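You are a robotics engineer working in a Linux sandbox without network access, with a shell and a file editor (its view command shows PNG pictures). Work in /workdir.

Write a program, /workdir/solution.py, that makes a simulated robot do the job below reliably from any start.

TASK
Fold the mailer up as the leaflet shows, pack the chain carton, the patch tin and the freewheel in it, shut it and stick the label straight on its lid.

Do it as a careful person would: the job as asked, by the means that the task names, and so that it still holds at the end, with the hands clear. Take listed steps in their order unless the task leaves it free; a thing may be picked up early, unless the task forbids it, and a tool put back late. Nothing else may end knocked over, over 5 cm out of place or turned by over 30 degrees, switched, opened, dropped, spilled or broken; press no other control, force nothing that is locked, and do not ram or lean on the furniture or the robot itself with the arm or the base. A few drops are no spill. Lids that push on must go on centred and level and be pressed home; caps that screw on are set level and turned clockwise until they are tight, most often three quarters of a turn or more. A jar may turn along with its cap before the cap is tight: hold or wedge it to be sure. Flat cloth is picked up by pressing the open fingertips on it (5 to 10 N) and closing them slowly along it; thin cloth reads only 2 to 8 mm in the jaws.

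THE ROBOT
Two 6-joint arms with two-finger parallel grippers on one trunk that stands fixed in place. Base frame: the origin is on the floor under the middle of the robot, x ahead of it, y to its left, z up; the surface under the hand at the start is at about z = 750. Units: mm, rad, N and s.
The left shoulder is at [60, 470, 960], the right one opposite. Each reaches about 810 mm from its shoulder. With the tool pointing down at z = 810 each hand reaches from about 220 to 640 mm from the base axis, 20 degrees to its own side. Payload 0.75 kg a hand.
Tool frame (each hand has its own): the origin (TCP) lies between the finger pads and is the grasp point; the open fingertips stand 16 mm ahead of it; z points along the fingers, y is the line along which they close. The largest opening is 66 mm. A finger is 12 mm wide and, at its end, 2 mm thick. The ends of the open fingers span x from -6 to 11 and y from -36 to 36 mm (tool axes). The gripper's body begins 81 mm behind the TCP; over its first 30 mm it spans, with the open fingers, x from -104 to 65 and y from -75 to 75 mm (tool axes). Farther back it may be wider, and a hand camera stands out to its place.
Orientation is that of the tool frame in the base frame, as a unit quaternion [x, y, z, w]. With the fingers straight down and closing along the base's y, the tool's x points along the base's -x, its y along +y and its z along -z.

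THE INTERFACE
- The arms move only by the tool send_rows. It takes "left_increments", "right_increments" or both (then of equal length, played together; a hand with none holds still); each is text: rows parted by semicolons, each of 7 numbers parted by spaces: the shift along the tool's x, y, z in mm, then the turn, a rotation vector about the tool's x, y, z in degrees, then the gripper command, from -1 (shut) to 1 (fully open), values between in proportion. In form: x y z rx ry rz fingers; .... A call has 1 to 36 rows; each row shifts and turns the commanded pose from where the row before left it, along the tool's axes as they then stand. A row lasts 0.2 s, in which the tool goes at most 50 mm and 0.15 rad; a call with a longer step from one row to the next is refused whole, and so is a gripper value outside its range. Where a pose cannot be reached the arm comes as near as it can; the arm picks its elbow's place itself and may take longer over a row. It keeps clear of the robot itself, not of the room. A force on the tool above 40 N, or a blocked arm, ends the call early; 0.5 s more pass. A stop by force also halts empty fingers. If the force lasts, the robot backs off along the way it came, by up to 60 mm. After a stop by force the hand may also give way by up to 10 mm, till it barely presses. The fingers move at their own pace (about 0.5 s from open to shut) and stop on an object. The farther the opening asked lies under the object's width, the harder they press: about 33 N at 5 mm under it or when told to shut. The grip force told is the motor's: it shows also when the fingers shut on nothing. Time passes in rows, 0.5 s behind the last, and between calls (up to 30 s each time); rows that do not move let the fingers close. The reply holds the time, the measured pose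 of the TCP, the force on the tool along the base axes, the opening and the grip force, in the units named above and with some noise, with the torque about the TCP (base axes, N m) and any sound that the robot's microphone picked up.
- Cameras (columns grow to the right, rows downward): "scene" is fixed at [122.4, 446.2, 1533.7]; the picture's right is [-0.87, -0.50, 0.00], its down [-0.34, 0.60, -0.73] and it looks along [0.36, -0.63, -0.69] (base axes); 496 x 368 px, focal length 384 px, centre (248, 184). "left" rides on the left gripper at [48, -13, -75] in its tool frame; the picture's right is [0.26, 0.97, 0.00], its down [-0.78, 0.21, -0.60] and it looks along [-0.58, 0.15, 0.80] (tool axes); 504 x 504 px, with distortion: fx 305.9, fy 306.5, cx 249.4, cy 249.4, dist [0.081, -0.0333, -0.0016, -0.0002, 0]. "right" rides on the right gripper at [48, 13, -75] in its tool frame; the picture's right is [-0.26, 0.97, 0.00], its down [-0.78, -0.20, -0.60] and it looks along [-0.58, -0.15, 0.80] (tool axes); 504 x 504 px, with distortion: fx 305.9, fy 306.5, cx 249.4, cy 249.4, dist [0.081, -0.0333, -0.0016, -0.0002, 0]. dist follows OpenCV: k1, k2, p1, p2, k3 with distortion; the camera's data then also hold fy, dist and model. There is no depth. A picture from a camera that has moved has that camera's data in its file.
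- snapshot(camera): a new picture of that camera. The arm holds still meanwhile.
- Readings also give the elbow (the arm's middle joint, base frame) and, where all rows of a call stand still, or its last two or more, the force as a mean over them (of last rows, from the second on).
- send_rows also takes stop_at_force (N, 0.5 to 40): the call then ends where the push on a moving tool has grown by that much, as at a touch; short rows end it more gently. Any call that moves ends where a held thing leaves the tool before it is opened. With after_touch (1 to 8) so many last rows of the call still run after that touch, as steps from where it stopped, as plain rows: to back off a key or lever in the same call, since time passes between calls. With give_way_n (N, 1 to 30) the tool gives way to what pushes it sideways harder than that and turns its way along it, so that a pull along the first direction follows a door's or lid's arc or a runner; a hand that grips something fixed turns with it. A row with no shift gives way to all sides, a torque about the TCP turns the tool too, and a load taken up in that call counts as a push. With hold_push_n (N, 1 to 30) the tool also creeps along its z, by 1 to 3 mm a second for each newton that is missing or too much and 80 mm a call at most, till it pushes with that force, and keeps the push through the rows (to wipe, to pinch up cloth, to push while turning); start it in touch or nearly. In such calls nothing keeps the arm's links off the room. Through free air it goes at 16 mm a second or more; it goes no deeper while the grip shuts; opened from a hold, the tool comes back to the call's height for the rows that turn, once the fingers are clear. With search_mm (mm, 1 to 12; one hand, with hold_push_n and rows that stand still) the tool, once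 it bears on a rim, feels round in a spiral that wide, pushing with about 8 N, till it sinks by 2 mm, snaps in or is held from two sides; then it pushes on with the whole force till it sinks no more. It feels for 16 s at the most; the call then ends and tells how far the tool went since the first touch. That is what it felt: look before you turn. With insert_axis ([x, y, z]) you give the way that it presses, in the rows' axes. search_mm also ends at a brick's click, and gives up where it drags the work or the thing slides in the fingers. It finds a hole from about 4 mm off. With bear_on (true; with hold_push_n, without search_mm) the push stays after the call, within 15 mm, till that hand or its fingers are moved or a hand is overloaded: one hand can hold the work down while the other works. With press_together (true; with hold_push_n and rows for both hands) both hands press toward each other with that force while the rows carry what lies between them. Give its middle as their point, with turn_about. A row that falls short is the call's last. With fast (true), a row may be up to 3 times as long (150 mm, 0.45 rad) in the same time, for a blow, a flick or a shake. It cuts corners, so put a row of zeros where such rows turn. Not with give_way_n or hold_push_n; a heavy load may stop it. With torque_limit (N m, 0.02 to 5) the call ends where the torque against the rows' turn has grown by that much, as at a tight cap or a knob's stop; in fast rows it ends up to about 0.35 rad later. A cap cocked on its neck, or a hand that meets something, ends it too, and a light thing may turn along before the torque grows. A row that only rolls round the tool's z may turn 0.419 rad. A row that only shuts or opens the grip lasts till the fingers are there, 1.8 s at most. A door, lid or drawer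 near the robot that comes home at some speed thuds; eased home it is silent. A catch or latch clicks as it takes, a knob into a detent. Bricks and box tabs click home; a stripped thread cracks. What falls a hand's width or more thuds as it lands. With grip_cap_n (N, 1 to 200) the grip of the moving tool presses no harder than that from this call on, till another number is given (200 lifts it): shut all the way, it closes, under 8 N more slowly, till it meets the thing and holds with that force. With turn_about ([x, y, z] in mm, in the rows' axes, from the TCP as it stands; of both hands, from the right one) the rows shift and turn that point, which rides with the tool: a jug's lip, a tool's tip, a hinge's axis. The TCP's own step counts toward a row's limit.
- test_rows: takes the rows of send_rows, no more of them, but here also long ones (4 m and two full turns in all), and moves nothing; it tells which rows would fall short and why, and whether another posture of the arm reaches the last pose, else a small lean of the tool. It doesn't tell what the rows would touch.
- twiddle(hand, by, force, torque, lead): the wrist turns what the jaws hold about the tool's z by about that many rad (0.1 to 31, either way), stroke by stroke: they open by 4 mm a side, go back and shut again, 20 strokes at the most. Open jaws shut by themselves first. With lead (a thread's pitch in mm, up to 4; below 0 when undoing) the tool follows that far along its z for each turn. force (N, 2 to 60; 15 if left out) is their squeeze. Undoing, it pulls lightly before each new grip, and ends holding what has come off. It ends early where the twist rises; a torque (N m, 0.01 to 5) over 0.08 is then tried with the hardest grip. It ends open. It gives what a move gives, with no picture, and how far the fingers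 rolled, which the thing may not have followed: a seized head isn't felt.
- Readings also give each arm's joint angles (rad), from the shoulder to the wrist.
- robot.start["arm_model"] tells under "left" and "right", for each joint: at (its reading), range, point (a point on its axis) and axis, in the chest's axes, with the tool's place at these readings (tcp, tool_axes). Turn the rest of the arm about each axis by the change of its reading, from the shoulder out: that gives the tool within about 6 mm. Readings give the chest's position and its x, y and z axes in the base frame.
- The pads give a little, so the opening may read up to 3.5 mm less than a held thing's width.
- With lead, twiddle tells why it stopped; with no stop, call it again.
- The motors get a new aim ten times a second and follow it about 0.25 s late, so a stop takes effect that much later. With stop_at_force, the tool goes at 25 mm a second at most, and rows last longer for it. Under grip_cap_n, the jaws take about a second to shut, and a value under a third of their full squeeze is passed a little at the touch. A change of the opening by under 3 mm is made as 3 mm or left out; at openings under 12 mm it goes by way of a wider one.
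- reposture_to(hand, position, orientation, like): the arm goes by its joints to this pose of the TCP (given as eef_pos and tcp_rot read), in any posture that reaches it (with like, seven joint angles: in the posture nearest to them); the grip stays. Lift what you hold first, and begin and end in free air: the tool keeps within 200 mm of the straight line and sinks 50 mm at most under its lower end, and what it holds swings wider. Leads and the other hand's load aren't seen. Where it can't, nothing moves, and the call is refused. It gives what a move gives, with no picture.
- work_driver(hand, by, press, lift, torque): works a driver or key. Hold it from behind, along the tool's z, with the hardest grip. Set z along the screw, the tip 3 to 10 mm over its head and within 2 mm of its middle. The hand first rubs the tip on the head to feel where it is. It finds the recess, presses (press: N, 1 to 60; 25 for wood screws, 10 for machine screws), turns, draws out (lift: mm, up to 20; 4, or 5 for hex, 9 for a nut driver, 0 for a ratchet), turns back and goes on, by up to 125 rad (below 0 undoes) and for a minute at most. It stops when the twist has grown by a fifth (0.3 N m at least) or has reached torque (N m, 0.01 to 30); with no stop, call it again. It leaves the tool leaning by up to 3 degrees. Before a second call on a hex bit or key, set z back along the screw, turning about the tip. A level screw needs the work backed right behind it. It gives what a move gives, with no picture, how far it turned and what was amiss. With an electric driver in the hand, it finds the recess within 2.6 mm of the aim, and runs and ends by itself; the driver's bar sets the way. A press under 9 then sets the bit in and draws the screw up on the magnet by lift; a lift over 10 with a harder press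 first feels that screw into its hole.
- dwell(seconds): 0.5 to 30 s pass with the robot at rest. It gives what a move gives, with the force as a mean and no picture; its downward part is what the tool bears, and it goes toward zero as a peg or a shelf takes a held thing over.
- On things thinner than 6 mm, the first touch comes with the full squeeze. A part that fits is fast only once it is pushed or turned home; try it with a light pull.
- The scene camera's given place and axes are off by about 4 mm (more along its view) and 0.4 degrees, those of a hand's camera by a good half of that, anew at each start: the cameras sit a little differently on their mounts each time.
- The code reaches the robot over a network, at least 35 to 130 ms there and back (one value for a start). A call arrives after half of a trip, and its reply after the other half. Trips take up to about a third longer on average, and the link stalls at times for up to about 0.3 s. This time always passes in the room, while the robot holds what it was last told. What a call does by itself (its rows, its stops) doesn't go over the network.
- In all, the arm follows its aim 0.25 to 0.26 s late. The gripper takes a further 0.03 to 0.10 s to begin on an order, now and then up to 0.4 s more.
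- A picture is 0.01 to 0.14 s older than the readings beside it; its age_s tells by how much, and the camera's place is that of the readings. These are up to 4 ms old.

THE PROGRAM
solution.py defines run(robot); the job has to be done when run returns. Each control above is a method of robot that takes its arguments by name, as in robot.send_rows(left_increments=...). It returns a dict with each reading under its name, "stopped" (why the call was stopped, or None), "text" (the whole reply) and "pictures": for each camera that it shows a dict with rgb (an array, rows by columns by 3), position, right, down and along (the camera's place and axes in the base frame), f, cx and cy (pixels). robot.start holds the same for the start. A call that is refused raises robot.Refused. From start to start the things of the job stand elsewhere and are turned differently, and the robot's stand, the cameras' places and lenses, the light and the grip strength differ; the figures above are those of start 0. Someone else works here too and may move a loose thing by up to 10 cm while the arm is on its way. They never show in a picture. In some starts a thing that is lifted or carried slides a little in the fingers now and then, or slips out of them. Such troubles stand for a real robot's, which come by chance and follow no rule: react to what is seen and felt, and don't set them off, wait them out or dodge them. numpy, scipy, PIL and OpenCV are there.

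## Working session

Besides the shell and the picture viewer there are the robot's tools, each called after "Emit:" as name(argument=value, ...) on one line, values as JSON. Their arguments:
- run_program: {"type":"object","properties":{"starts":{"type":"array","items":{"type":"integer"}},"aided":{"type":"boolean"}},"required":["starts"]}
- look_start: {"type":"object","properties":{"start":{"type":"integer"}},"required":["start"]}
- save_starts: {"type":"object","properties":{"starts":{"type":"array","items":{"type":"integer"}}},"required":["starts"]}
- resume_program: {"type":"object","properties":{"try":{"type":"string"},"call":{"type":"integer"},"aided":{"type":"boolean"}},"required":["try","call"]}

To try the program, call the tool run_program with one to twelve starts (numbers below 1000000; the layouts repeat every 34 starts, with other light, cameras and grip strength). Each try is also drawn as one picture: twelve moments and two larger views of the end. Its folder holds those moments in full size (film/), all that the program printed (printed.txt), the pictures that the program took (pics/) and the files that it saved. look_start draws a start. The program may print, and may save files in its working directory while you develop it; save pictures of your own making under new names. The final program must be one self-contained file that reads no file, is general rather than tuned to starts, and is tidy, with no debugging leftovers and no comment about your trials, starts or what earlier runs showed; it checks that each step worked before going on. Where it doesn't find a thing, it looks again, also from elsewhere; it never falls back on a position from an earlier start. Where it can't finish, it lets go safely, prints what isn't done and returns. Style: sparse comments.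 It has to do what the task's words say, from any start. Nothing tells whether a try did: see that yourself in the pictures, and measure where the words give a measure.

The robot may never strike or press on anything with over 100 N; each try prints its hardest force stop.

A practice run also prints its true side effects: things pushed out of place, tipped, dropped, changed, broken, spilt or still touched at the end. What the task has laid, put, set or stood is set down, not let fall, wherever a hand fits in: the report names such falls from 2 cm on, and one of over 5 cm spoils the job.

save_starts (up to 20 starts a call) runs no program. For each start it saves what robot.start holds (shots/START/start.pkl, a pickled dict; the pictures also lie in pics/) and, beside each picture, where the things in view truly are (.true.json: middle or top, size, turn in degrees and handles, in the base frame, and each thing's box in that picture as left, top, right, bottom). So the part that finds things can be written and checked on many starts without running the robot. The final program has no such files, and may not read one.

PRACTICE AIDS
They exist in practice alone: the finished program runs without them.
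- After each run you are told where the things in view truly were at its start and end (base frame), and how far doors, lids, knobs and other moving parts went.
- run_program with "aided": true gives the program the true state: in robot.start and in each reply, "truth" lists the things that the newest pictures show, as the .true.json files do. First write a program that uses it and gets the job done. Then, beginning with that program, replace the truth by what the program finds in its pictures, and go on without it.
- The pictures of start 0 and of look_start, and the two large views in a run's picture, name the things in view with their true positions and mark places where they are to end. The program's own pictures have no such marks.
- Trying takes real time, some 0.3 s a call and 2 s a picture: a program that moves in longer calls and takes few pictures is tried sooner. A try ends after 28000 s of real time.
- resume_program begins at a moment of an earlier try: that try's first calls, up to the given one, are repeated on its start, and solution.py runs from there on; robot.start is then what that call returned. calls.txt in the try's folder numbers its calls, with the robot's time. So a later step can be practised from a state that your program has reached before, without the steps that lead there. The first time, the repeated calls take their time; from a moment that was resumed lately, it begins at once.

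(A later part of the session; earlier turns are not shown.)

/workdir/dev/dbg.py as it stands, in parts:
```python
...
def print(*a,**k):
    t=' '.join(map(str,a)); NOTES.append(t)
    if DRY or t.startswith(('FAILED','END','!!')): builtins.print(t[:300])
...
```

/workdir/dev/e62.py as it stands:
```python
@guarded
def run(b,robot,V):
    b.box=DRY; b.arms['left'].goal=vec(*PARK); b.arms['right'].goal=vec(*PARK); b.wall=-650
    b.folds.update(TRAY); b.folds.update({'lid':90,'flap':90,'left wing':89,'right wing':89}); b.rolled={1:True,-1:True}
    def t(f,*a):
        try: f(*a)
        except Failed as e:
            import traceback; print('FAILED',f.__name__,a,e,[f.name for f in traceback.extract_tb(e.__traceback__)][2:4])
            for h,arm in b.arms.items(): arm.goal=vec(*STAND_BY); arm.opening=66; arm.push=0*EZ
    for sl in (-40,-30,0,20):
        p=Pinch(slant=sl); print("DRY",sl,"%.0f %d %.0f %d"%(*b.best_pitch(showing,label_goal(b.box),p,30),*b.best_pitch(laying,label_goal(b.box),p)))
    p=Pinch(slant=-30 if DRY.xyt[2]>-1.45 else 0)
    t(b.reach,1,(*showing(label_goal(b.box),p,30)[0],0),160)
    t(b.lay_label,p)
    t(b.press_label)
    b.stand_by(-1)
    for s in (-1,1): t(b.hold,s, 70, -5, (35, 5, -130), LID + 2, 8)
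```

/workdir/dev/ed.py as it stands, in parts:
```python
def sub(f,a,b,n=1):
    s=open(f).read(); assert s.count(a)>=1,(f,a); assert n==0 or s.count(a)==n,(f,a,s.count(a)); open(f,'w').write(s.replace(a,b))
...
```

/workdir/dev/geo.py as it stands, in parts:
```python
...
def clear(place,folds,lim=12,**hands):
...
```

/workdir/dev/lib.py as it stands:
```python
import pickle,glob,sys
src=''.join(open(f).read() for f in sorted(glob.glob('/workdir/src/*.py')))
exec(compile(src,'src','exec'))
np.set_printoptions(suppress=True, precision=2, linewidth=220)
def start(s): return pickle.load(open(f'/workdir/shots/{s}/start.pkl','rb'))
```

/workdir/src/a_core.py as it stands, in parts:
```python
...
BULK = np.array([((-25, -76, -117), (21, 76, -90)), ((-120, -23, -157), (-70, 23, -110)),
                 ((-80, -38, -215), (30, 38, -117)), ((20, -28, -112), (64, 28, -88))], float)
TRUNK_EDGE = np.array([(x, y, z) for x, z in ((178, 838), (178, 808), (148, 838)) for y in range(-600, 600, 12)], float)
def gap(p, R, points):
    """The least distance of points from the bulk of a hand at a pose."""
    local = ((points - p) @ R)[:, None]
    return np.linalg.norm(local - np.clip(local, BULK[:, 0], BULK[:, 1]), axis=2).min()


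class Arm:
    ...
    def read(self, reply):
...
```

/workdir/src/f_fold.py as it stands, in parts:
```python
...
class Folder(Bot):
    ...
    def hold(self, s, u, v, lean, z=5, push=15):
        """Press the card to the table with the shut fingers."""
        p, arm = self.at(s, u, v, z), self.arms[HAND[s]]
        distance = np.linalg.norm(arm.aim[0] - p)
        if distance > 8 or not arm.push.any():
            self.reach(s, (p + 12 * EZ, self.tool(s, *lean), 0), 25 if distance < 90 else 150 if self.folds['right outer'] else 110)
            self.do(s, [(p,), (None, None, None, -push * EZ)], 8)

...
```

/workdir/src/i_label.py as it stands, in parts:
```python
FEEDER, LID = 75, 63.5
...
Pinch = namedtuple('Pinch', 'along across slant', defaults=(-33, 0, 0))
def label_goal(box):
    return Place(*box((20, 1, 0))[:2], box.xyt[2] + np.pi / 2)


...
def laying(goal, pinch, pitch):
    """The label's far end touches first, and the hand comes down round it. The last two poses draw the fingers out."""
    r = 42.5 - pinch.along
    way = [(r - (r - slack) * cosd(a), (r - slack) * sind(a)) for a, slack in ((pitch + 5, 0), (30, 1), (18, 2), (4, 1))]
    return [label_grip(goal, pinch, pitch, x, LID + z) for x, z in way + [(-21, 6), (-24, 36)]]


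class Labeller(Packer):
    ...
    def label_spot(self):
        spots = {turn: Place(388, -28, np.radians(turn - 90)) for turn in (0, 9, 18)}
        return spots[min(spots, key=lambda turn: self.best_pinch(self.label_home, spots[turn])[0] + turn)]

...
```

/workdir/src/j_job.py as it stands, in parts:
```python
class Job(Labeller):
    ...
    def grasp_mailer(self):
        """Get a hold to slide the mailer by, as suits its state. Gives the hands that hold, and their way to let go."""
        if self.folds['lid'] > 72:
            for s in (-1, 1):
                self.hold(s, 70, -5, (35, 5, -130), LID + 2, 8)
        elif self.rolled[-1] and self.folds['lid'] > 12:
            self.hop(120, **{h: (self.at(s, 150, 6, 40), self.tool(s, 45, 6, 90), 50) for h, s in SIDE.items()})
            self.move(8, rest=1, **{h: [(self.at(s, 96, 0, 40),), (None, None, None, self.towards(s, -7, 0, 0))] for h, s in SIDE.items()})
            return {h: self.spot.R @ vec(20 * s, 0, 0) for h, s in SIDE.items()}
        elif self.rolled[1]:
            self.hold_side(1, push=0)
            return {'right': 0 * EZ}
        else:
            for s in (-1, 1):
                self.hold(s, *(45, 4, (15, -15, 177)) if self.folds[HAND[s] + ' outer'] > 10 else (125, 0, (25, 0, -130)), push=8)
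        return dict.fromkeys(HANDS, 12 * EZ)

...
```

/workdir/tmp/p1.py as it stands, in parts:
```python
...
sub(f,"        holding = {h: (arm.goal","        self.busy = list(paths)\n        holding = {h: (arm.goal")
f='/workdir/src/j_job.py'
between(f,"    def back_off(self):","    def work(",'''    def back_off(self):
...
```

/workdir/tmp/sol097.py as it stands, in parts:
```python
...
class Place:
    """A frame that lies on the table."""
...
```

```bash
cd /workdir && cat src/f_fold.py
```

```text
HAND = {-1: 'left', 1: 'right'}
FRONT, BACK = -1, 1
PARK = .35, 0, 1.7, 0, 1.45, .35
FIRST_VIEWS = {
    'left': ((.79, .12, 1.96, .93, 1.02, .01), (.78, .78, .78, .32, 1.78, -.96), (1.14, .32, 1.78, -1.17, .69, -.86), (1.14, .51, 1.28, .17, 1.23, 1.03)),
    'right': ((.03, -.11, 2.16, .83, 1.47, .01), (1.17, .47, 1.31, -.73, 1.7, -.91), (1.18, .59, .99, 0, 1.37, 1.77), (.05, 0, 2.17, 1.24, .71, 1.88))}
CLOSE_VIEWS = ((.15, .33, 2.05, 1.28, .89, 2.06), (.81, .79, .95, .11, 1.36, 2.78), (1.43, .33, 1.72, -.66, .69, 2.82),
               (1.42, .43, 1.68, -.86, 1.61, -.43), (.55, .63, 1.69, 1.15, 1.1, -.43))
STAND_BY, SECOND_VIEW = (.28, .24, 1.89, .67, 1.34, -1.15), (.59, -.12, 1.96, .72, 1.21, 0)


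class Folder(Bot):
    """Strokes on the mailer. Side s is 1 for the right and -1 for the left; u counts outwards on that side."""

    def __init__(self, robot):
        super().__init__(robot)
        self.box, self.folds = None, dict.fromkeys(PANELS, 0.0)
        self.squeezed, self.rolled = {1: False, -1: False}, {1: False, -1: False}

    def at(self, s, u, v, z):
        return self.box((s * u, v, z))

    def towards(self, s, u, v, z):
        return self.box.R @ vec(s * u, v, z)

    def tool(self, s, out, back, roll):
        """Fingers down and closing along u, rolled about the vertical, the wrist leaning outwards and backwards."""
        return self.box.R @ expm(np.radians(vec(-back, s * out, 0))) @ rot(EZ, s * roll) @ frame(-EZ, -EX)

    def finger(self, s, u, v, z, R, opening, which=1):
        """The hand's pose that puts the tip of its outer (1) or inner (-1) finger at a point."""
        across = R[:, 1] * np.sign(R[:, 1] @ self.towards(s, which, 0, 0))
        return self.at(s, u, v, z) - across * opening / 2, R, opening

    def do(self, s, way, speed=5, rest=0, cap=None):
        self.move(speed, rest=rest, options=cap and {'grip_cap_n': cap}, **{HAND[s]: way})

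    def reach(self, s, pose, height, avoid=None):
        self.hop(height, avoid, **{HAND[s]: pose})

    def stand_by(self, *sides, height=150):
        self.hop(height, **{HAND[s]: (*self.arms[HAND[s]].true(vec(*STAND_BY))[:2], 66) for s in sides})

    def sense(self, *sides, height=150, loose=(), doubt=False):
        """Look where the mailer is and how far its loose parts stand up. What is unexpected gets a look from elsewhere."""
        loose = [*loose] + [name for name, is_loose in (
            ('back', self.folds['back'] and not self.rolled[1]), ('lid', self.folds['back']),
            ('flap', self.folds['back'] and self.folds['lid'] < 80)) if is_loose]
        self.stand_by(*sides, height=height)
        views = [self.look(HAND[s]) for s in sides]
        place, folds, score = track(views, self.box, self.folds, loose, 12)
        if doubt or score < .14 or any(abs(folds[name] - self.folds[name]) > 12 for name in loose):
            self.swing(**{HAND[s]: [SECOND_VIEW] for s in sides})
            views += [self.look(HAND[s]) for s in sides]
            self.swing(**{HAND[s]: [STAND_BY] for s in sides})
            place, folds, score = track(views, self.box, self.folds, loose, 12)
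        if score < .14:
            place, folds, score = max((place, folds, score), track(views, self.box, self.folds, loose, 114), key=lambda fit: fit[2])
        self.score, self.views = score, len(views)
        if score < .09:
            raise Failed('the mailer is not to be seen')
        self.box, self.folds = place, folds
        return views

    def check(self, name, least, *sides, height=150, also=()):
        views = self.sense(*sides, height=height, loose=(name, *also))
        if self.folds[name] < least:
            raise Failed('the %s has sprung back' % name)
        return views

    def pinches(self, s):
        return 1.2 < self.arms[HAND[s]].width < 14

    def check_pinch(self, s):
        if not self.pinches(s):
            raise Failed('the card is not between the fingers')

    def leaning(self, s, p):
        """Fingers pointing away from the shoulder as far as it takes to reach a point on the table."""
        out = (p - self.arms[HAND[s]].points[0]) * [1, 1, 0]
        tilt = np.interp(np.linalg.norm(out), (540, 620, 700, 750), (12, 28, 47, 58))
        return frame(unit(out) * sind(tilt) - EZ * cosd(tilt), np.cross(EZ, out))

    def from_shoulder(self, s, p):
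        return np.linalg.norm(p[..., :2] - self.arms[HAND[s]].points[0, :2], axis=-1)

    def hold(self, s, u, v, lean, z=5, push=15):
        """Press the card to the table with the shut fingers."""
        p, arm = self.at(s, u, v, z), self.arms[HAND[s]]
        distance = np.linalg.norm(arm.aim[0] - p)
        if distance > 8 or not arm.push.any():
            self.reach(s, (p + 12 * EZ, self.tool(s, *lean), 0), 25 if distance < 90 else 150 if self.folds['right outer'] else 110)
            self.do(s, [(p,), (None, None, None, -push * EZ)], 8)

    def pry(self, s, u, v, radius, lift, roll, lean):
        """Lift an edge off the table: the outer finger closes on it with a light, steady push and rises."""
        def pose(z, out=0):
            R = self.tool(s, 8.5 + lean * max(z, 0) / lift, 0, roll)
            return self.finger(s, u + out - radius + np.sqrt(radius ** 2 - z ** 2), v, z + level, R, 58)[:2]

        arm, inwards, level = self.arms[HAND[s]], self.towards(s, -1, 0, 0), 0
        self.do(s, [(*pose(8, 8), 58, 0 * EZ), pose(-1, 8), (None, None, None, -4 * EZ)], 6)
        level = max(arm.pose[0][2] - arm.aim[0][2] - 3, 0)
        self.do(s, [(*pose(-1), 0, 4 * inwards - 3 * EZ)], 3, rest=4, cap=4)
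        self.note('closed')
        self.do(s, [(None, None, None, 4 * inwards)] + [pose(z) for z in (0, 1, 2, 3, 4, 5.5, 7, 9, *range(11, lift + 1, 3))], 5)
        self.note('pried')

    def stand_up(self, s, u, v, radius, lift, roll, grip):
        """Stand a flat panel upright by its outer edge and pinch it."""
        def beside(z):
            return self.finger(s, u + 8, v, z, self.tool(s, 8.5, 0, roll), 58)

        self.reach(s, beside(12), 80)
        self.pry(s, u, v, radius, lift, roll, 0)
        for attempt in range(3):
            self.do(s, [(*beside(lift - 3), 0 * EZ)], 8)
            self.pry(s, u, v, radius, lift, roll, 9)
            self.do(s, [(*self.finger(s, u - .58 * radius, v, lift, self.tool(s, 16, 0, roll), 40)[:2], None, 0 * EZ), grip], 4, rest=4)
            self.note('stood')
            if self.arms[HAND[s]].width < 25:
                self.do(s, [(None, None, 9), (None,), (None, None, 0)], rest=4, cap=200)
                if self.arms[HAND[s]].width > 1.2:
                    return
            self.do(s, [(self.at(s, u - 25, v, 75), None, 58), beside(70)], 15)
        raise Failed('the card does not come up')

    def stand_ear(self, s, end, lean):
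        R = self.tool(s, 0, lean, 180)
        grip, ear = self.on_ear(s, end, 0, 90, R), self.folds[HAND[s] + (' back ear' if end == BACK else ' front ear')]
        if ear < 55:
            return self.stand_up(s, 142.5, end * 84, 52, 23, 165, grip)
        p = self.on_ear(s, end, 0, ear, R)[0]
        self.reach(s, (p + 45 * EZ, R, 50), 90)
        self.do(s, [(p,), (*grip, 0)], 8, rest=4)
        self.check_pinch(s)

    def fold_back_ear(self, s):
        self.hold(-s, 0, 82, (30, 13, -115))
        self.stand_ear(s, BACK, 0)
        self.hold(-s, 47, 20, (32, -1, -119))
        tips = (93, 32, 2), (80, 30, 5), (66, 22, 8), (57, 14, 8), (54, 8, 8)
        way = [self.finger(s, u, 84, z, self.tool(s, out, 0, 180), 36) for u, z, out in tips]
        self.do(s, way + [(None, None, None, -6 * EZ)], 7)
        self.wait(6)
        self.note('pressed')
        self.do(s, [(*way[3], 0 * EZ), way[2], way[1], self.finger(s, 110, 84, 45, self.tool(s, 0, 0, 180), 66)], 15)
        self.folds[HAND[s] + ' back ear'] = 102
        self.check(HAND[s] + ' back ear', 82, 1, -1, height=100)

    def on_ear(self, s, end, wall, ear, R, r=26, l=41):
        """The hand's place for a pinch r from the wall's crease and l from the ear's."""
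        n = l * sind(ear)
        p = self.at(s, 90 + l * cosd(ear), end * (56.5 + r * cosd(wall) - n * sind(wall)), 1.3 + r * sind(wall) + n * cosd(wall))
        return p + 5 * R[:, 2], R

    def raise_front(self):
        """Swing the front wall up by its pinched ear, which a downward push holds past halfway, and open the ear again."""
        self.hold(1, 20, -76, (35, 12, -112))
        self.stand_ear(-1, FRONT, -20)
        self.hold(1, 30, -25, (35, 10, -125))
        way = []
        for wall in range(10, 91, 10):
            R = self.tool(-1, 0, np.interp(wall, (0, 45, 60, 90), (-20, 25, 25, 0)), 180)
            up, inwards = np.interp(wall, (10, 25, 40, 60, 90), (2, 1, -2, -8, -10)), np.interp(wall, (10, 40, 60, 90), (1, 4, 3, 0))
            way.append((*self.on_ear(-1, FRONT, wall, 90, R), 0, self.towards(-1, 0, inwards, up)))
        self.do(-1, way, 5)
        self.note('raise')
        self.do(-1, [(*self.on_ear(-1, FRONT, 90, ear, self.tool(-1, 0, 0, ear + 90)), 0, -9 * max(sind(ear), 0) * EZ)
                     for ear in range(75, -46, -15)], 8)
        self.wait(2)
        self.do(-1, [(None, None, 50)], rest=2)
        self.folds.update({'front': 50, 'left front ear': -8})
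        self.check('front', 33, 1, -1, height=120, also=['left front ear'])

    def overfold_front(self):
        """Card springs back, so the wall is held well past upright for a while."""
        def pose(wall, off=0):
            if wall < 90:
                v, z = -63 * cosd(wall) - np.interp(wall, (55, 90), (20, 3)), 63 * sind(wall) - 26
            else:
                v, z = -43 * cosd(wall) - 3 * sind(wall), 1.3 + 43 * sind(wall) - 3 * cosd(wall)
            return self.at(-1, -9, v - 56.5 - off, z), self.tool(-1, *(np.interp(wall, (60, 97), x) for x in ((23, 31), (19, 12), (5, -89)))), 0

        self.hold(1, 55, 26, (25, 0, -85))
        start = np.clip(self.folds['front'], 48, 70)
        self.reach(-1, pose(start, 16), 100)
        self.do(-1, [(*pose(a), self.towards(-1, 0, sind(a), cosd(a)) * a / 30) for a in np.linspace(start, 156, 13)], 6)
        self.wait(15)
        self.note('over')
        self.do(-1, [(*pose(a), 0 * EZ) for a in (139, 122, 105, 97)] + [(pose(70)[0],)], 10)
        self.folds.update({'front': 90, 'left front ear': -12, 'right front ear': -24})
        self.check('front', 80, 1, -1, height=120, also=['left front ear', 'right front ear'])

    def fold_front_ear(self, s):
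        name = HAND[s] + ' front ear'
        self.hold(-s, 66, 23, (31, 7, -82))
        poses = [self.on_ear(s, FRONT, 89, ear, self.tool(s, 0, 0, max(ear, -12) - 90), 38, 38) for ear in np.linspace(self.folds[name], 163, 12)]
        self.reach(s, (*poses[0], 46), 90)
        self.do(s, [(None, None, 0)], rest=4)
        self.check_pinch(s)
        self.do(s, poses[1:], 8)
        self.wait(10)
        self.note('ear over')
        self.do(s, [self.on_ear(s, FRONT, 89, ear, self.tool(s, 0, 0, ear - 90), 38, 38) for ear in (148, 133, 118, 104)] + [(None, None, 36)], 12, rest=1)
        self.folds[name] = 92
        self.check(name, 72, 1, -1, height=120, also=['front', HAND[-s] + ' front ear'])

    def about_back(self, pose, angle):
        crease, Q = self.at(1, 0, 56.5, 1.3), rot(self.box.R[:, 0], angle)
        return crease + Q @ (pose[0] - crease), Q @ pose[1]

    def raise_back(self):
        """Turn the back wall up by its left ear. The wrist has room for some 45 degrees at a time, so it takes new grips.
        Gives the pose that holds the wall firmly upright."""
        wall = min(self.folds['back'], 85)
        for i, (ear, r) in enumerate(((76, 39), (76, 37), (88, 33))[np.searchsorted((12, 22), wall):]):
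            R = rot(self.towards(-1, 0, -1, 0), 90 - ear) @ self.tool(-1, 0, min(15 + wall, 60), 180)
            p, R = grip = self.about_back((self.on_ear(-1, BACK, 0, ear, R, r, 39)[0], R), wall)
            p, turn = p + self.towards(-1, -1, 0, 0) * 39 * sind(self.folds['left back ear'] - ear) / 2, min(47, 87 - wall)
            if not i:
                self.reach(-1, (p - 25 * R[:, 2], R, 44), 80 + wall)
            self.do(-1, [(p, R, 44, 0 * EZ), (*grip, 0)], 8, rest=4)
            self.note('pinched')
            self.check_pinch(-1)
            self.do(-1, [(*self.about_back(grip, a), 0, -3 * EZ) for a in np.linspace(0, turn, 7)[1:]], 5, rest=1)
            self.note('turned')
            if ear < 80:
                self.wait(8)
                self.do(-1, [(*self.about_back(grip, 35), 0, 0 * EZ), (None, None, 44)], 8, rest=2)
                wall = self.folds['back'] = (wall + 34) / 2
                self.folds['left back ear'] = 84
                self.note('free')
        R = self.about_back(grip, min(turn, np.interp(self.box.origin[0], (325, 350), (34, 47))))[1]
        self.do(-1, [(self.about_back(grip, 91 - wall)[0], R, None, -16 * EZ)], 4, rest=2)
        self.note('stop')
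        firm = (*self.arms['left'].aim, None, -18 * EZ)
        self.do(-1, [(*self.about_back(self.arms['left'].pose, -5), None, -8 * EZ)], rest=2)
        self.folds['back'] = 86
        self.note('eased')
        return firm

    def lift_side(self, s):
        """Kink a side so that its edge stays off the table, then get a finger under it and swing it up."""
        def tip(angle, r, out, back=0):
            return self.finger(s, 93.3 + r * cosd(angle), -15, r * sind(angle), self.tool(s, out, back, 0), 58)

        outer, top, inner = (HAND[s] + ' ' + name for name in ('outer', 'top', 'inner'))
        if self.rolled[-s]:
            self.steady_by_side(-s)
        else:
            self.hold(-s, 66, 23, (31, 7, -82))
        self.reach(s, tip(5, 139, 8.5), 80 + 2 * self.folds[outer])
        if self.folds[outer] + self.folds[inner] < 9:
            self.pry(s, 224.3, -15, 66, 44, 0, 0)
            self.do(s, [(*tip(17, 136, 10), 0 * EZ)], 7, cap=200)
        self.do(s, [tip(6, 138, 24), tip(1.2, 134, 30)], 7)
        self.note('side')
        self.do(s, [tip(*x) for x in ((1.2, 125, 30), (4, 122, 30), (11, 121, 30), (25, 121, 32), (45, 121, 32), (60, 119, 32))], 5)
        self.note('swung')
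        way = [tip(*x) for x in ((47, 92, 32, -5), (38, 70, 32, -5), (40, 57, 32, -8), (60, 58, 30, -12), (80, 58, 22, -21), (99, 58, 16, -24))]
        self.do(s, way, 5)
        self.note('side')
        self.wait(4)
        self.do(s, way[-2:-4:-1] + [tip(48, 85, 32, -5), tip(42, 145, 34), (self.at(s, 195, -20, 150), None, 66)], 12)
        self.folds.update({outer: 48, top: 3, inner: 5})
        self.check(outer, 34, *[s] if self.rolled[-s] else [s, -s])

    def inner_finger(self, s, tips):
        return [self.finger(s, u, -2, z, self.tool(s, out, -12, 180), w, -1) for u, z, out, w in tips]

    def upright_side(self, s):
        way = self.inner_finger(s, [(u, z, 10, 56) for u, z in ((218, 50), (194, 70), (168, 93), (141, 106), (116, 104), (104, 90))])
        self.reach(s, way[0], 150)
        self.do(s, way[1:], 7)
        self.note('upright')

    def curl_side(self, s, angles):
        """Bend the wall's top over, pushing close to its crease, or the weaker crease beyond would give instead."""
        way = [(*self.inner_finger(s, [(93.3 - 11 * sind(a), 64.3 + 11 * cosd(a), 12, 56)])[0], self.towards(s, -cosd(a), 0, -sind(a)) * 7)
               for a in angles]
        self.do(s, way, 3)
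        self.note('curl')

    def regain_side(self, s):
        """A rolled wall that was let go springs half open: push it upright and bring the inner finger down on it."""
        way = [self.finger(s, u, -2, z, self.tool(s, out, -12, 170), w) for u, z, out, w in (
            (150, 44, 22, 64), (134, 40, 22, 62), (120, 46, 22, 54), (106, 51, 22, 48), (94, 52, 20, 42), (94, 52, 8, 40), (95, 42, 4, 40))]
        self.reach(s, way[0], 150)
        self.do(s, way[1:], 4)
        self.note('regained')

    def roll_side(self, s):
        way = self.inner_finger(s, [(71, 52, 10, 56), (63, 40, 6, 54), (62, 28, 3, 50), (66, 18, 0, 40)])
        self.do(s, [(*way[0], -4 * EZ), (*way[1], 0 * EZ)][self.squeezed[s]:], 4)
        self.wait(6)
        self.note('curl')
        self.do(s, way[2:], 6)
        self.do(s, [(self.at(s, u, -4, z), None, w) for u, z, w in ((84, 17, 30), (85, 18, 22), (87, 19, 14))], 1.2, rest=2)
        self.squeezed[s] = True
        self.folds.update({HAND[s] + ' outer': 90, HAND[s] + ' top': 72, HAND[s] + ' inner': 108, HAND[s] + ' front ear': 90, HAND[s] + ' back ear': 90})
        self.note('squeezed')

    def pinch_foot(self, s, z):
        """The inner wall's tabs slide along the floor only while the fingers don't bear down on it."""
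        arm = self.arms[HAND[s]]
        slack = max(arm.width - 12, 0)
        self.do(s, [(self.at(s, 88 - slack / 2, -4, z + 6), None, 24 + slack, 0 * EZ), (None,), (self.at(s, 88 - slack / 2, -4, z),),
                    (self.at(s, 88, -4, z), None, 0)], rest=5, cap=200)
        self.note('low')
        for lift in (3, 6, 9):
            if arm.width > 12:
                self.do(s, [(self.at(s, 88, -4, z + lift),)], rest=2)
                self.note('low')

    def click_tabs(self, s):
        """Pinch the rolled wall's foot over the slots, stroke it down with a light grip, and press it home from above."""
        for grip in (15, 20, 12, 17):
            self.pinch_foot(s, 14)
            self.pinch_foot(s, 10)
            if not self.pinches(s):
                return self.do(s, [(None, None, 50), (None,), (self.at(s, 80, -4, 100),)], 12)
            self.do(s, [(None, None, 15), (None,), (self.at(s, 88, -4, 36),)], rest=1)
            self.do(s, [(None, None, 0)], rest=7, cap=grip)
            with suppress(Failed):
                self.do(s, [(self.at(s, 88, -4, 18), None, None, -20 * EZ)], 2, rest=1)
            self.note('push')
            if self.locked(s):
                break
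        self.do(s, [(None, None, None, 0 * EZ), (None, None, 24), (None,), (self.at(s, 89, -4, 80),), (None, None, 0), (None,), (None,)], 12, cap=200)
        self.do(s, [(self.at(s, 88, -4, 68),)], 4)
        with suppress(Failed):
            self.do(s, [(None, None, None, -31 * EZ)], rest=3)
        self.note('push')
        self.do(s, [(None, None, None, 0 * EZ), (self.at(s, 89, -4, 80),), (None, None, 24), (None,)], 12)

    def lock_side(self, s):
        for attempt in range(3):
            if self.squeezed[s]:
                self.regain_side(s)
            self.roll_side(s)
            self.click_tabs(s)
            if self.locked(s):
                return
        raise Failed('the tabs do not click')

    def locked(self, s):
        """Two clicks tell that both tabs of a side are home."""
        if self.clicks > 1:
            self.rolled[s] = True
            self.folds.update({'front': 90, 'back': 90, HAND[s] + ' outer': 90, HAND[s] + ' top': 86, HAND[s] + ' inner': 94})
        return self.rolled[s]

    def hold_side(self, s, height=150, push=8):
        self.reach(s, (self.at(s, 90, -30, 80), self.tool(s, 0, -15, 180), 30), height)
        self.do(s, [(self.at(s, 90, -20, 38),), (None, None, 0), (None,), (None,), (None,), (None, None, None, -push * EZ)], 12)
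        self.check_pinch(s)

    def steady_by_side(self, s):
        if self.arms[HAND[s]].opening:
            self.hold_side(s)
            self.sense(-s)

    def free_side(self, s):
        self.do(s, [(None, None, None, 0 * EZ), (None, None, 30), (None,), (self.at(s, 90, -32, 85),)], 12)

    def roll_right_side(self):
        """The back wall has to be held up till the rolled side locks its ear."""
        if self.locked(1):
            return
        held = self.folds['back'] < 50
        if held:
            self.hold(1, 45, 4, (15, -15, 177))
        firm = self.raise_back()
        if held:
            self.do(1, [(None, None, None, 0 * EZ), (self.at(1, 52, 3, 50),), (self.at(1, 100, -16, 135),)], 15)
        self.check('back', 72, 1, also=['right outer'])
        if self.squeezed[1]:
            self.do(-1, [(*self.about_back(firm, -1), None, -15 * EZ)], rest=2)
        else:
            self.upright_side(1)
            self.do(-1, [firm], rest=2)
            self.curl_side(1, (-15, 15, 35, 55))
            self.do(-1, [(*self.about_back(firm, -2), None, -12 * EZ)], rest=1)
            self.curl_side(1, (75, 95))
        self.lock_side(1)
        self.hold_side(1, 80)
        self.do(-1, [(None, None, None, 0 * EZ), (None, None, 30)], rest=3)
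        p, R = self.arms['left'].aim
        self.do(-1, [(p - 50 * R[:, 2],), (self.at(-1, 130, -25, 100),)], 15)
        self.sense(-1)

    def roll_left_side(self):
        if self.locked(-1):
            return
        self.steady_by_side(1)
        if not self.squeezed[-1]:
            self.upright_side(-1)
            self.curl_side(-1, (-15, 15, 35, 55, 75, 95))
        self.lock_side(-1)
        self.sense(-1)

    def wait(self, seconds):
        self.update(self.robot.dwell(seconds=seconds))

    def note(self, tag):
        pass
```

```bash
cd /workdir && cat dev/ed.py; grep -n "TRUNK_EDGE\|gap(" src/*.py; cat > tmp/t1.py <<'E'
exec(open('/workdir/dev/geo.py').read())
np.set_printoptions(suppress=True,precision=1,linewidth=200)
for spot in ((388,-28,-81),(388,-28,-72),(388,-28,-90)):
  box_=Place(spot[0],spot[1],np.radians(spot[2])); g=label_goal(box_)
  for sl in (-30,-10,0):
   for pitch in (25,30,35,40):
    way=laying(g,Pinch(slant=sl),pitch)
    cs=np.array([c for b in BULK for c in itertools.product(*b.T)])
    print(spot,sl,pitch,[('%.0f/%.0f/%.0f'%(gap(p,R,TRUNK_EDGE),np.maximum((p+cs@R.T)[:,0]-178,(p+cs@R.T)[:,2]-838).min(),min([d for k,d in clear(box_,{},right=(p,R,0)).items() if k[1]=='slab']+[9]))) for p,R in way[2:]])
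E
python tmp/t1.py
```

```text
def sub(f,a,b,n=1):
    s=open(f).read(); assert s.count(a)>=1,(f,a); assert n==0 or s.count(a)==n,(f,a,s.count(a)); open(f,'w').write(s.replace(a,b))
def between(f,a,b,new):
    s=open(f).read(); i=s.index(a); j=s.index(b,i) if b else len(s); open(f,'w').write(s[:i]+new+s[j:])
src/a_core.py:73:TRUNK_EDGE = np.array([(x, y, z) for x, z in ((178, 838), (178, 808), (148, 838)) for y in range(-600, 600, 12)], float)
src/a_core.py:76:def gap(p, R, points):
src/c_bot.py:114:                if avoid is None or min(gap(*arm.true(x)[:2], avoid) for x, _, _ in across) > 12:
src/h_pack.py:61:        return np.vstack([outline_points(self.box, self.folds), TRUNK_EDGE])
src/h_pack.py:94:        way = max(ways, key=lambda way: min(20, *(gap(p + z * EZ, R, solid) for p, R in way for z in (0, 40))))
src/h_pack.py:111:            if min(gap(x, R, solid) for x in (p, p + 35 * EZ, p - 70 * R[:, 2])) > 12 and (p + OPEN_FINGERS @ R.T)[:, 0].min() > 184:
src/i_label.py:58:        if min(room, *(gap(p, R, TRUNK_EDGE) for p, R in way)) < 10:
(388, -28, -81) -30 25 ['32/36/9', '14/19/9', '6/19/9', '21/18/9']
(388, -28, -81) -30 30 ['46/46/9', '28/33/9', '18/20/9', '18/17/9']
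(388, -28, -81) -30 35 ['46/46/9', '41/42/9', '25/20/9', '22/17/9']
(388, -28, -81) -30 40 ['49/47/9', '43/43/9', '22/21/9', '30/26/9']
(388, -28, -81) -10 25 ['37/48/9', '19/30/9', '10/23/9', '21/20/9']
(388, -28, -81) -10 30 ['49/48/9', '33/43/9', '21/21/9', '19/18/9']
(388, -28, -81) -10 35 ['47/47/9', '45/43/9', '25/21/9', '22/18/9']
(388, -28, -81) -10 40 ['49/48/9', '44/44/9', '22/22/9', '31/25/9']
(388, -28, -81) 0 25 ['38/47/9', '21/37/9', '12/21/9', '20/18/9']
(388, -28, -81) 0 30 ['47/46/9', '35/42/9', '21/20/9', '18/17/9']
(388, -28, -81) 0 35 ['46/46/9', '44/42/9', '24/20/9', '24/17/9']
(388, -28, -81) 0 40 ['50/47/9', '43/43/9', '21/21/9', '33/28/9']
(388, -28, -72) -30 25 ['29/36/9', '11/19/9', '4/19/-1', '25/23/9']
(388, -28, -72) -30 30 ['41/50/9', '24/33/-9', '15/24/9', '22/22/9']
(388, -28, -72) -30 35 ['50/50/9', '37/45/9', '26/24/9', '25/21/9']
(388, -28, -72) -30 40 ['52/50/9', '46/46/9', '25/25/9', '29/26/9']
(388, -28, -72) -10 25 ['37/51/9', '19/34/-7', '11/26/9', '26/24/9']
(388, -28, -72) -10 30 ['51/50/9', '34/46/9', '24/25/9', '23/22/9']
(388, -28, -72) -10 35 ['50/50/9', '47/46/9', '29/25/9', '26/22/9']
(388, -28, -72) -10 40 ['52/51/9', '47/46/9', '26/25/9', '34/25/9']
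(388, -28, -72) 0 25 ['41/53/9', '23/37/-4', '15/28/9', '26/25/9']
(388, -28, -72) 0 30 ['53/52/9', '38/48/9', '27/27/9', '25/24/9']
(388, -28, -72) 0 35 ['52/52/9', '50/48/9', '30/27/9', '29/24/9']
(388, -28, -72) 0 40 ['55/53/9', '49/49/9', '28/28/9', '38/28/9']
(388, -28, -90) -30 25 ['38/36/9', '20/19/9', '12/13/9', '21/19/9']
(388, -28, -90) -30 30 ['48/42/9', '35/33/9', '21/19/9', '18/17/9']
(388, -28, -90) -30 35 ['47/47/9', '45/42/9', '25/20/9', '23/17/9']
(388, -28, -90) -30 40 ['49/48/9', '43/43/9', '21/21/9', '32/26/9']
(388, -28, -90) -10 25 ['38/43/9', '20/30/9', '12/17/9', '16/14/9']
(388, -28, -90) -10 30 ['43/42/9', '35/38/9', '17/15/9', '14/12/9']
(388, -28, -90) -10 35 ['43/42/9', '40/38/9', '20/15/9', '22/18/9']
(388, -28, -90) -10 40 ['47/43/9', '39/39/9', '17/17/9', '32/25/9']
(388, -28, -90) 0 25 ['38/44/9', '20/27/9', '12/19/9', '18/16/9']
(388, -28, -90) 0 30 ['45/44/9', '35/39/9', '18/18/9', '15/15/9']
(388, -28, -90) 0 35 ['44/44/9', '42/40/9', '22/18/9', '22/16/9']
(388, -28, -90) 0 40 ['48/45/9', '41/41/9', '19/19/9', '32/28/9']
```

```bash
cd /workdir && python - <<'E'
exec(open('dev/ed.py').read())
sub('src/i_label.py',"Place(388, -28, np.radians(turn - 90)) for turn in (0, 9, 18)","Place(386, -24, np.radians(turn - 90)) for turn in (0, 8, 16)")
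sub('src/j_job.py',"self.hold(s, 70, -5, (35, 5, -130), LID + 2, 8)","self.hold(s, 70, -5, (35, 5, -118), LID + 2, 8)")
sub('dev/e62.py',"(35, 5, -130)","(35, 5, -118)")
E
python dev/mk.py dev/e62.py; for a in "386 -24 -90" "386 -24 -82" "386 -24 -74" "399 -36 -94" "399 -36 -70" "376 -12 -70" "376 -36 -94" "399 -12 -70" "350 -25 -90" "330 -45 -100" "370 10 -80"; do echo "== $a"; python dev/dry.py 19 $a | grep -v "^DRY -\?[0-9]"; done 2>&1 | cut -c1-220
```

```text
== 386 -24 -90
== 386 -24 -82
DRY t(b.lay_label,p) | self.do(1, [(None, None, 12), (Non -> r:body|slab -8
== 386 -24 -74
DRY t(b.lay_label,p) | self.do(1, [(None, None, 12), (Non -> r:body|slab -8
== 399 -36 -94
== 399 -36 -70
DRY t(b.lay_label,p) | self.do(1, [(None, None, 12), (Non -> r:body|slab 3
== 376 -12 -70
DRY t(b.lay_label,p) | self.do(1, [(None, None, 12), (Non -> r:body|slab -8
== 376 -36 -94
DRY t(b.lay_label,p) | self.do(1, [(None, None, 12), (Non -> r:rail|slab 2
== 399 -12 -70
DRY t(b.lay_label,p) | self.do(1, [(None, None, 12), (Non -> r:body|slab -8
== 350 -25 -90
DRY t(b.lay_label,p) | self.do(1, way[2:4], 3, rest=1) -> r:rail|slab 3 r:body|slab 4
DRY t(b.lay_label,p) | self.do(1, [(None, None, 12), (Non -> r:rail|slab -21 r:body|slab -3
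DRY t(b.lay_label,p) | self.do(-1, [(None, None, None, 0  -> r:rail|slab -17
== 330 -45 -100
DRY t(b.lay_label,p) | self.do(1, [(None, None, 12), (Non -> r:f-|slab -4
DRY t(b.lay_label,p) | self.stand_by(1) -> l:d405|r:cam 0 l:d405|r:rail 4
== 370 10 -80
FAILED lay_label (Pinch(along=-33, across=0, slant=-30),) the right hand cannot reach [363. -11. 896.] [ 1.3  0.9  0.9 -0.9  1.6 -3.1] ['go', 'move']
DRY t(b.reach,1,(*showing(label_goal(b.box),p,30 | try: f(*a) -> l:rail|r:body -1 l:f-|r:cam 3 l:rail|r:wrist 5
DRY t(b.press_label) | self.do(-1, way, 8) -> l:rail|r:cam -17 l:mount|r:f+ -14 l:d405|r:f+ -11
DRY b.stand_by(-1) | b.stand_by(-1) -> l:rail|r:f+ -32 l:f-|r:f+ -32 l:rail|r:rail -28
DRY for s in (-1,1): t(b.hold,s, 70, -5, (35, 5, | self.reach(s, (p + 12 * EZ, self.t -> l:rail|r:cam 6
DRY for s in (-1,1): t(b.hold,s, 70, -5, (35, 5, | self.do(s, [(p,), (None, None, Non -> l:rail|r:cam 9
```

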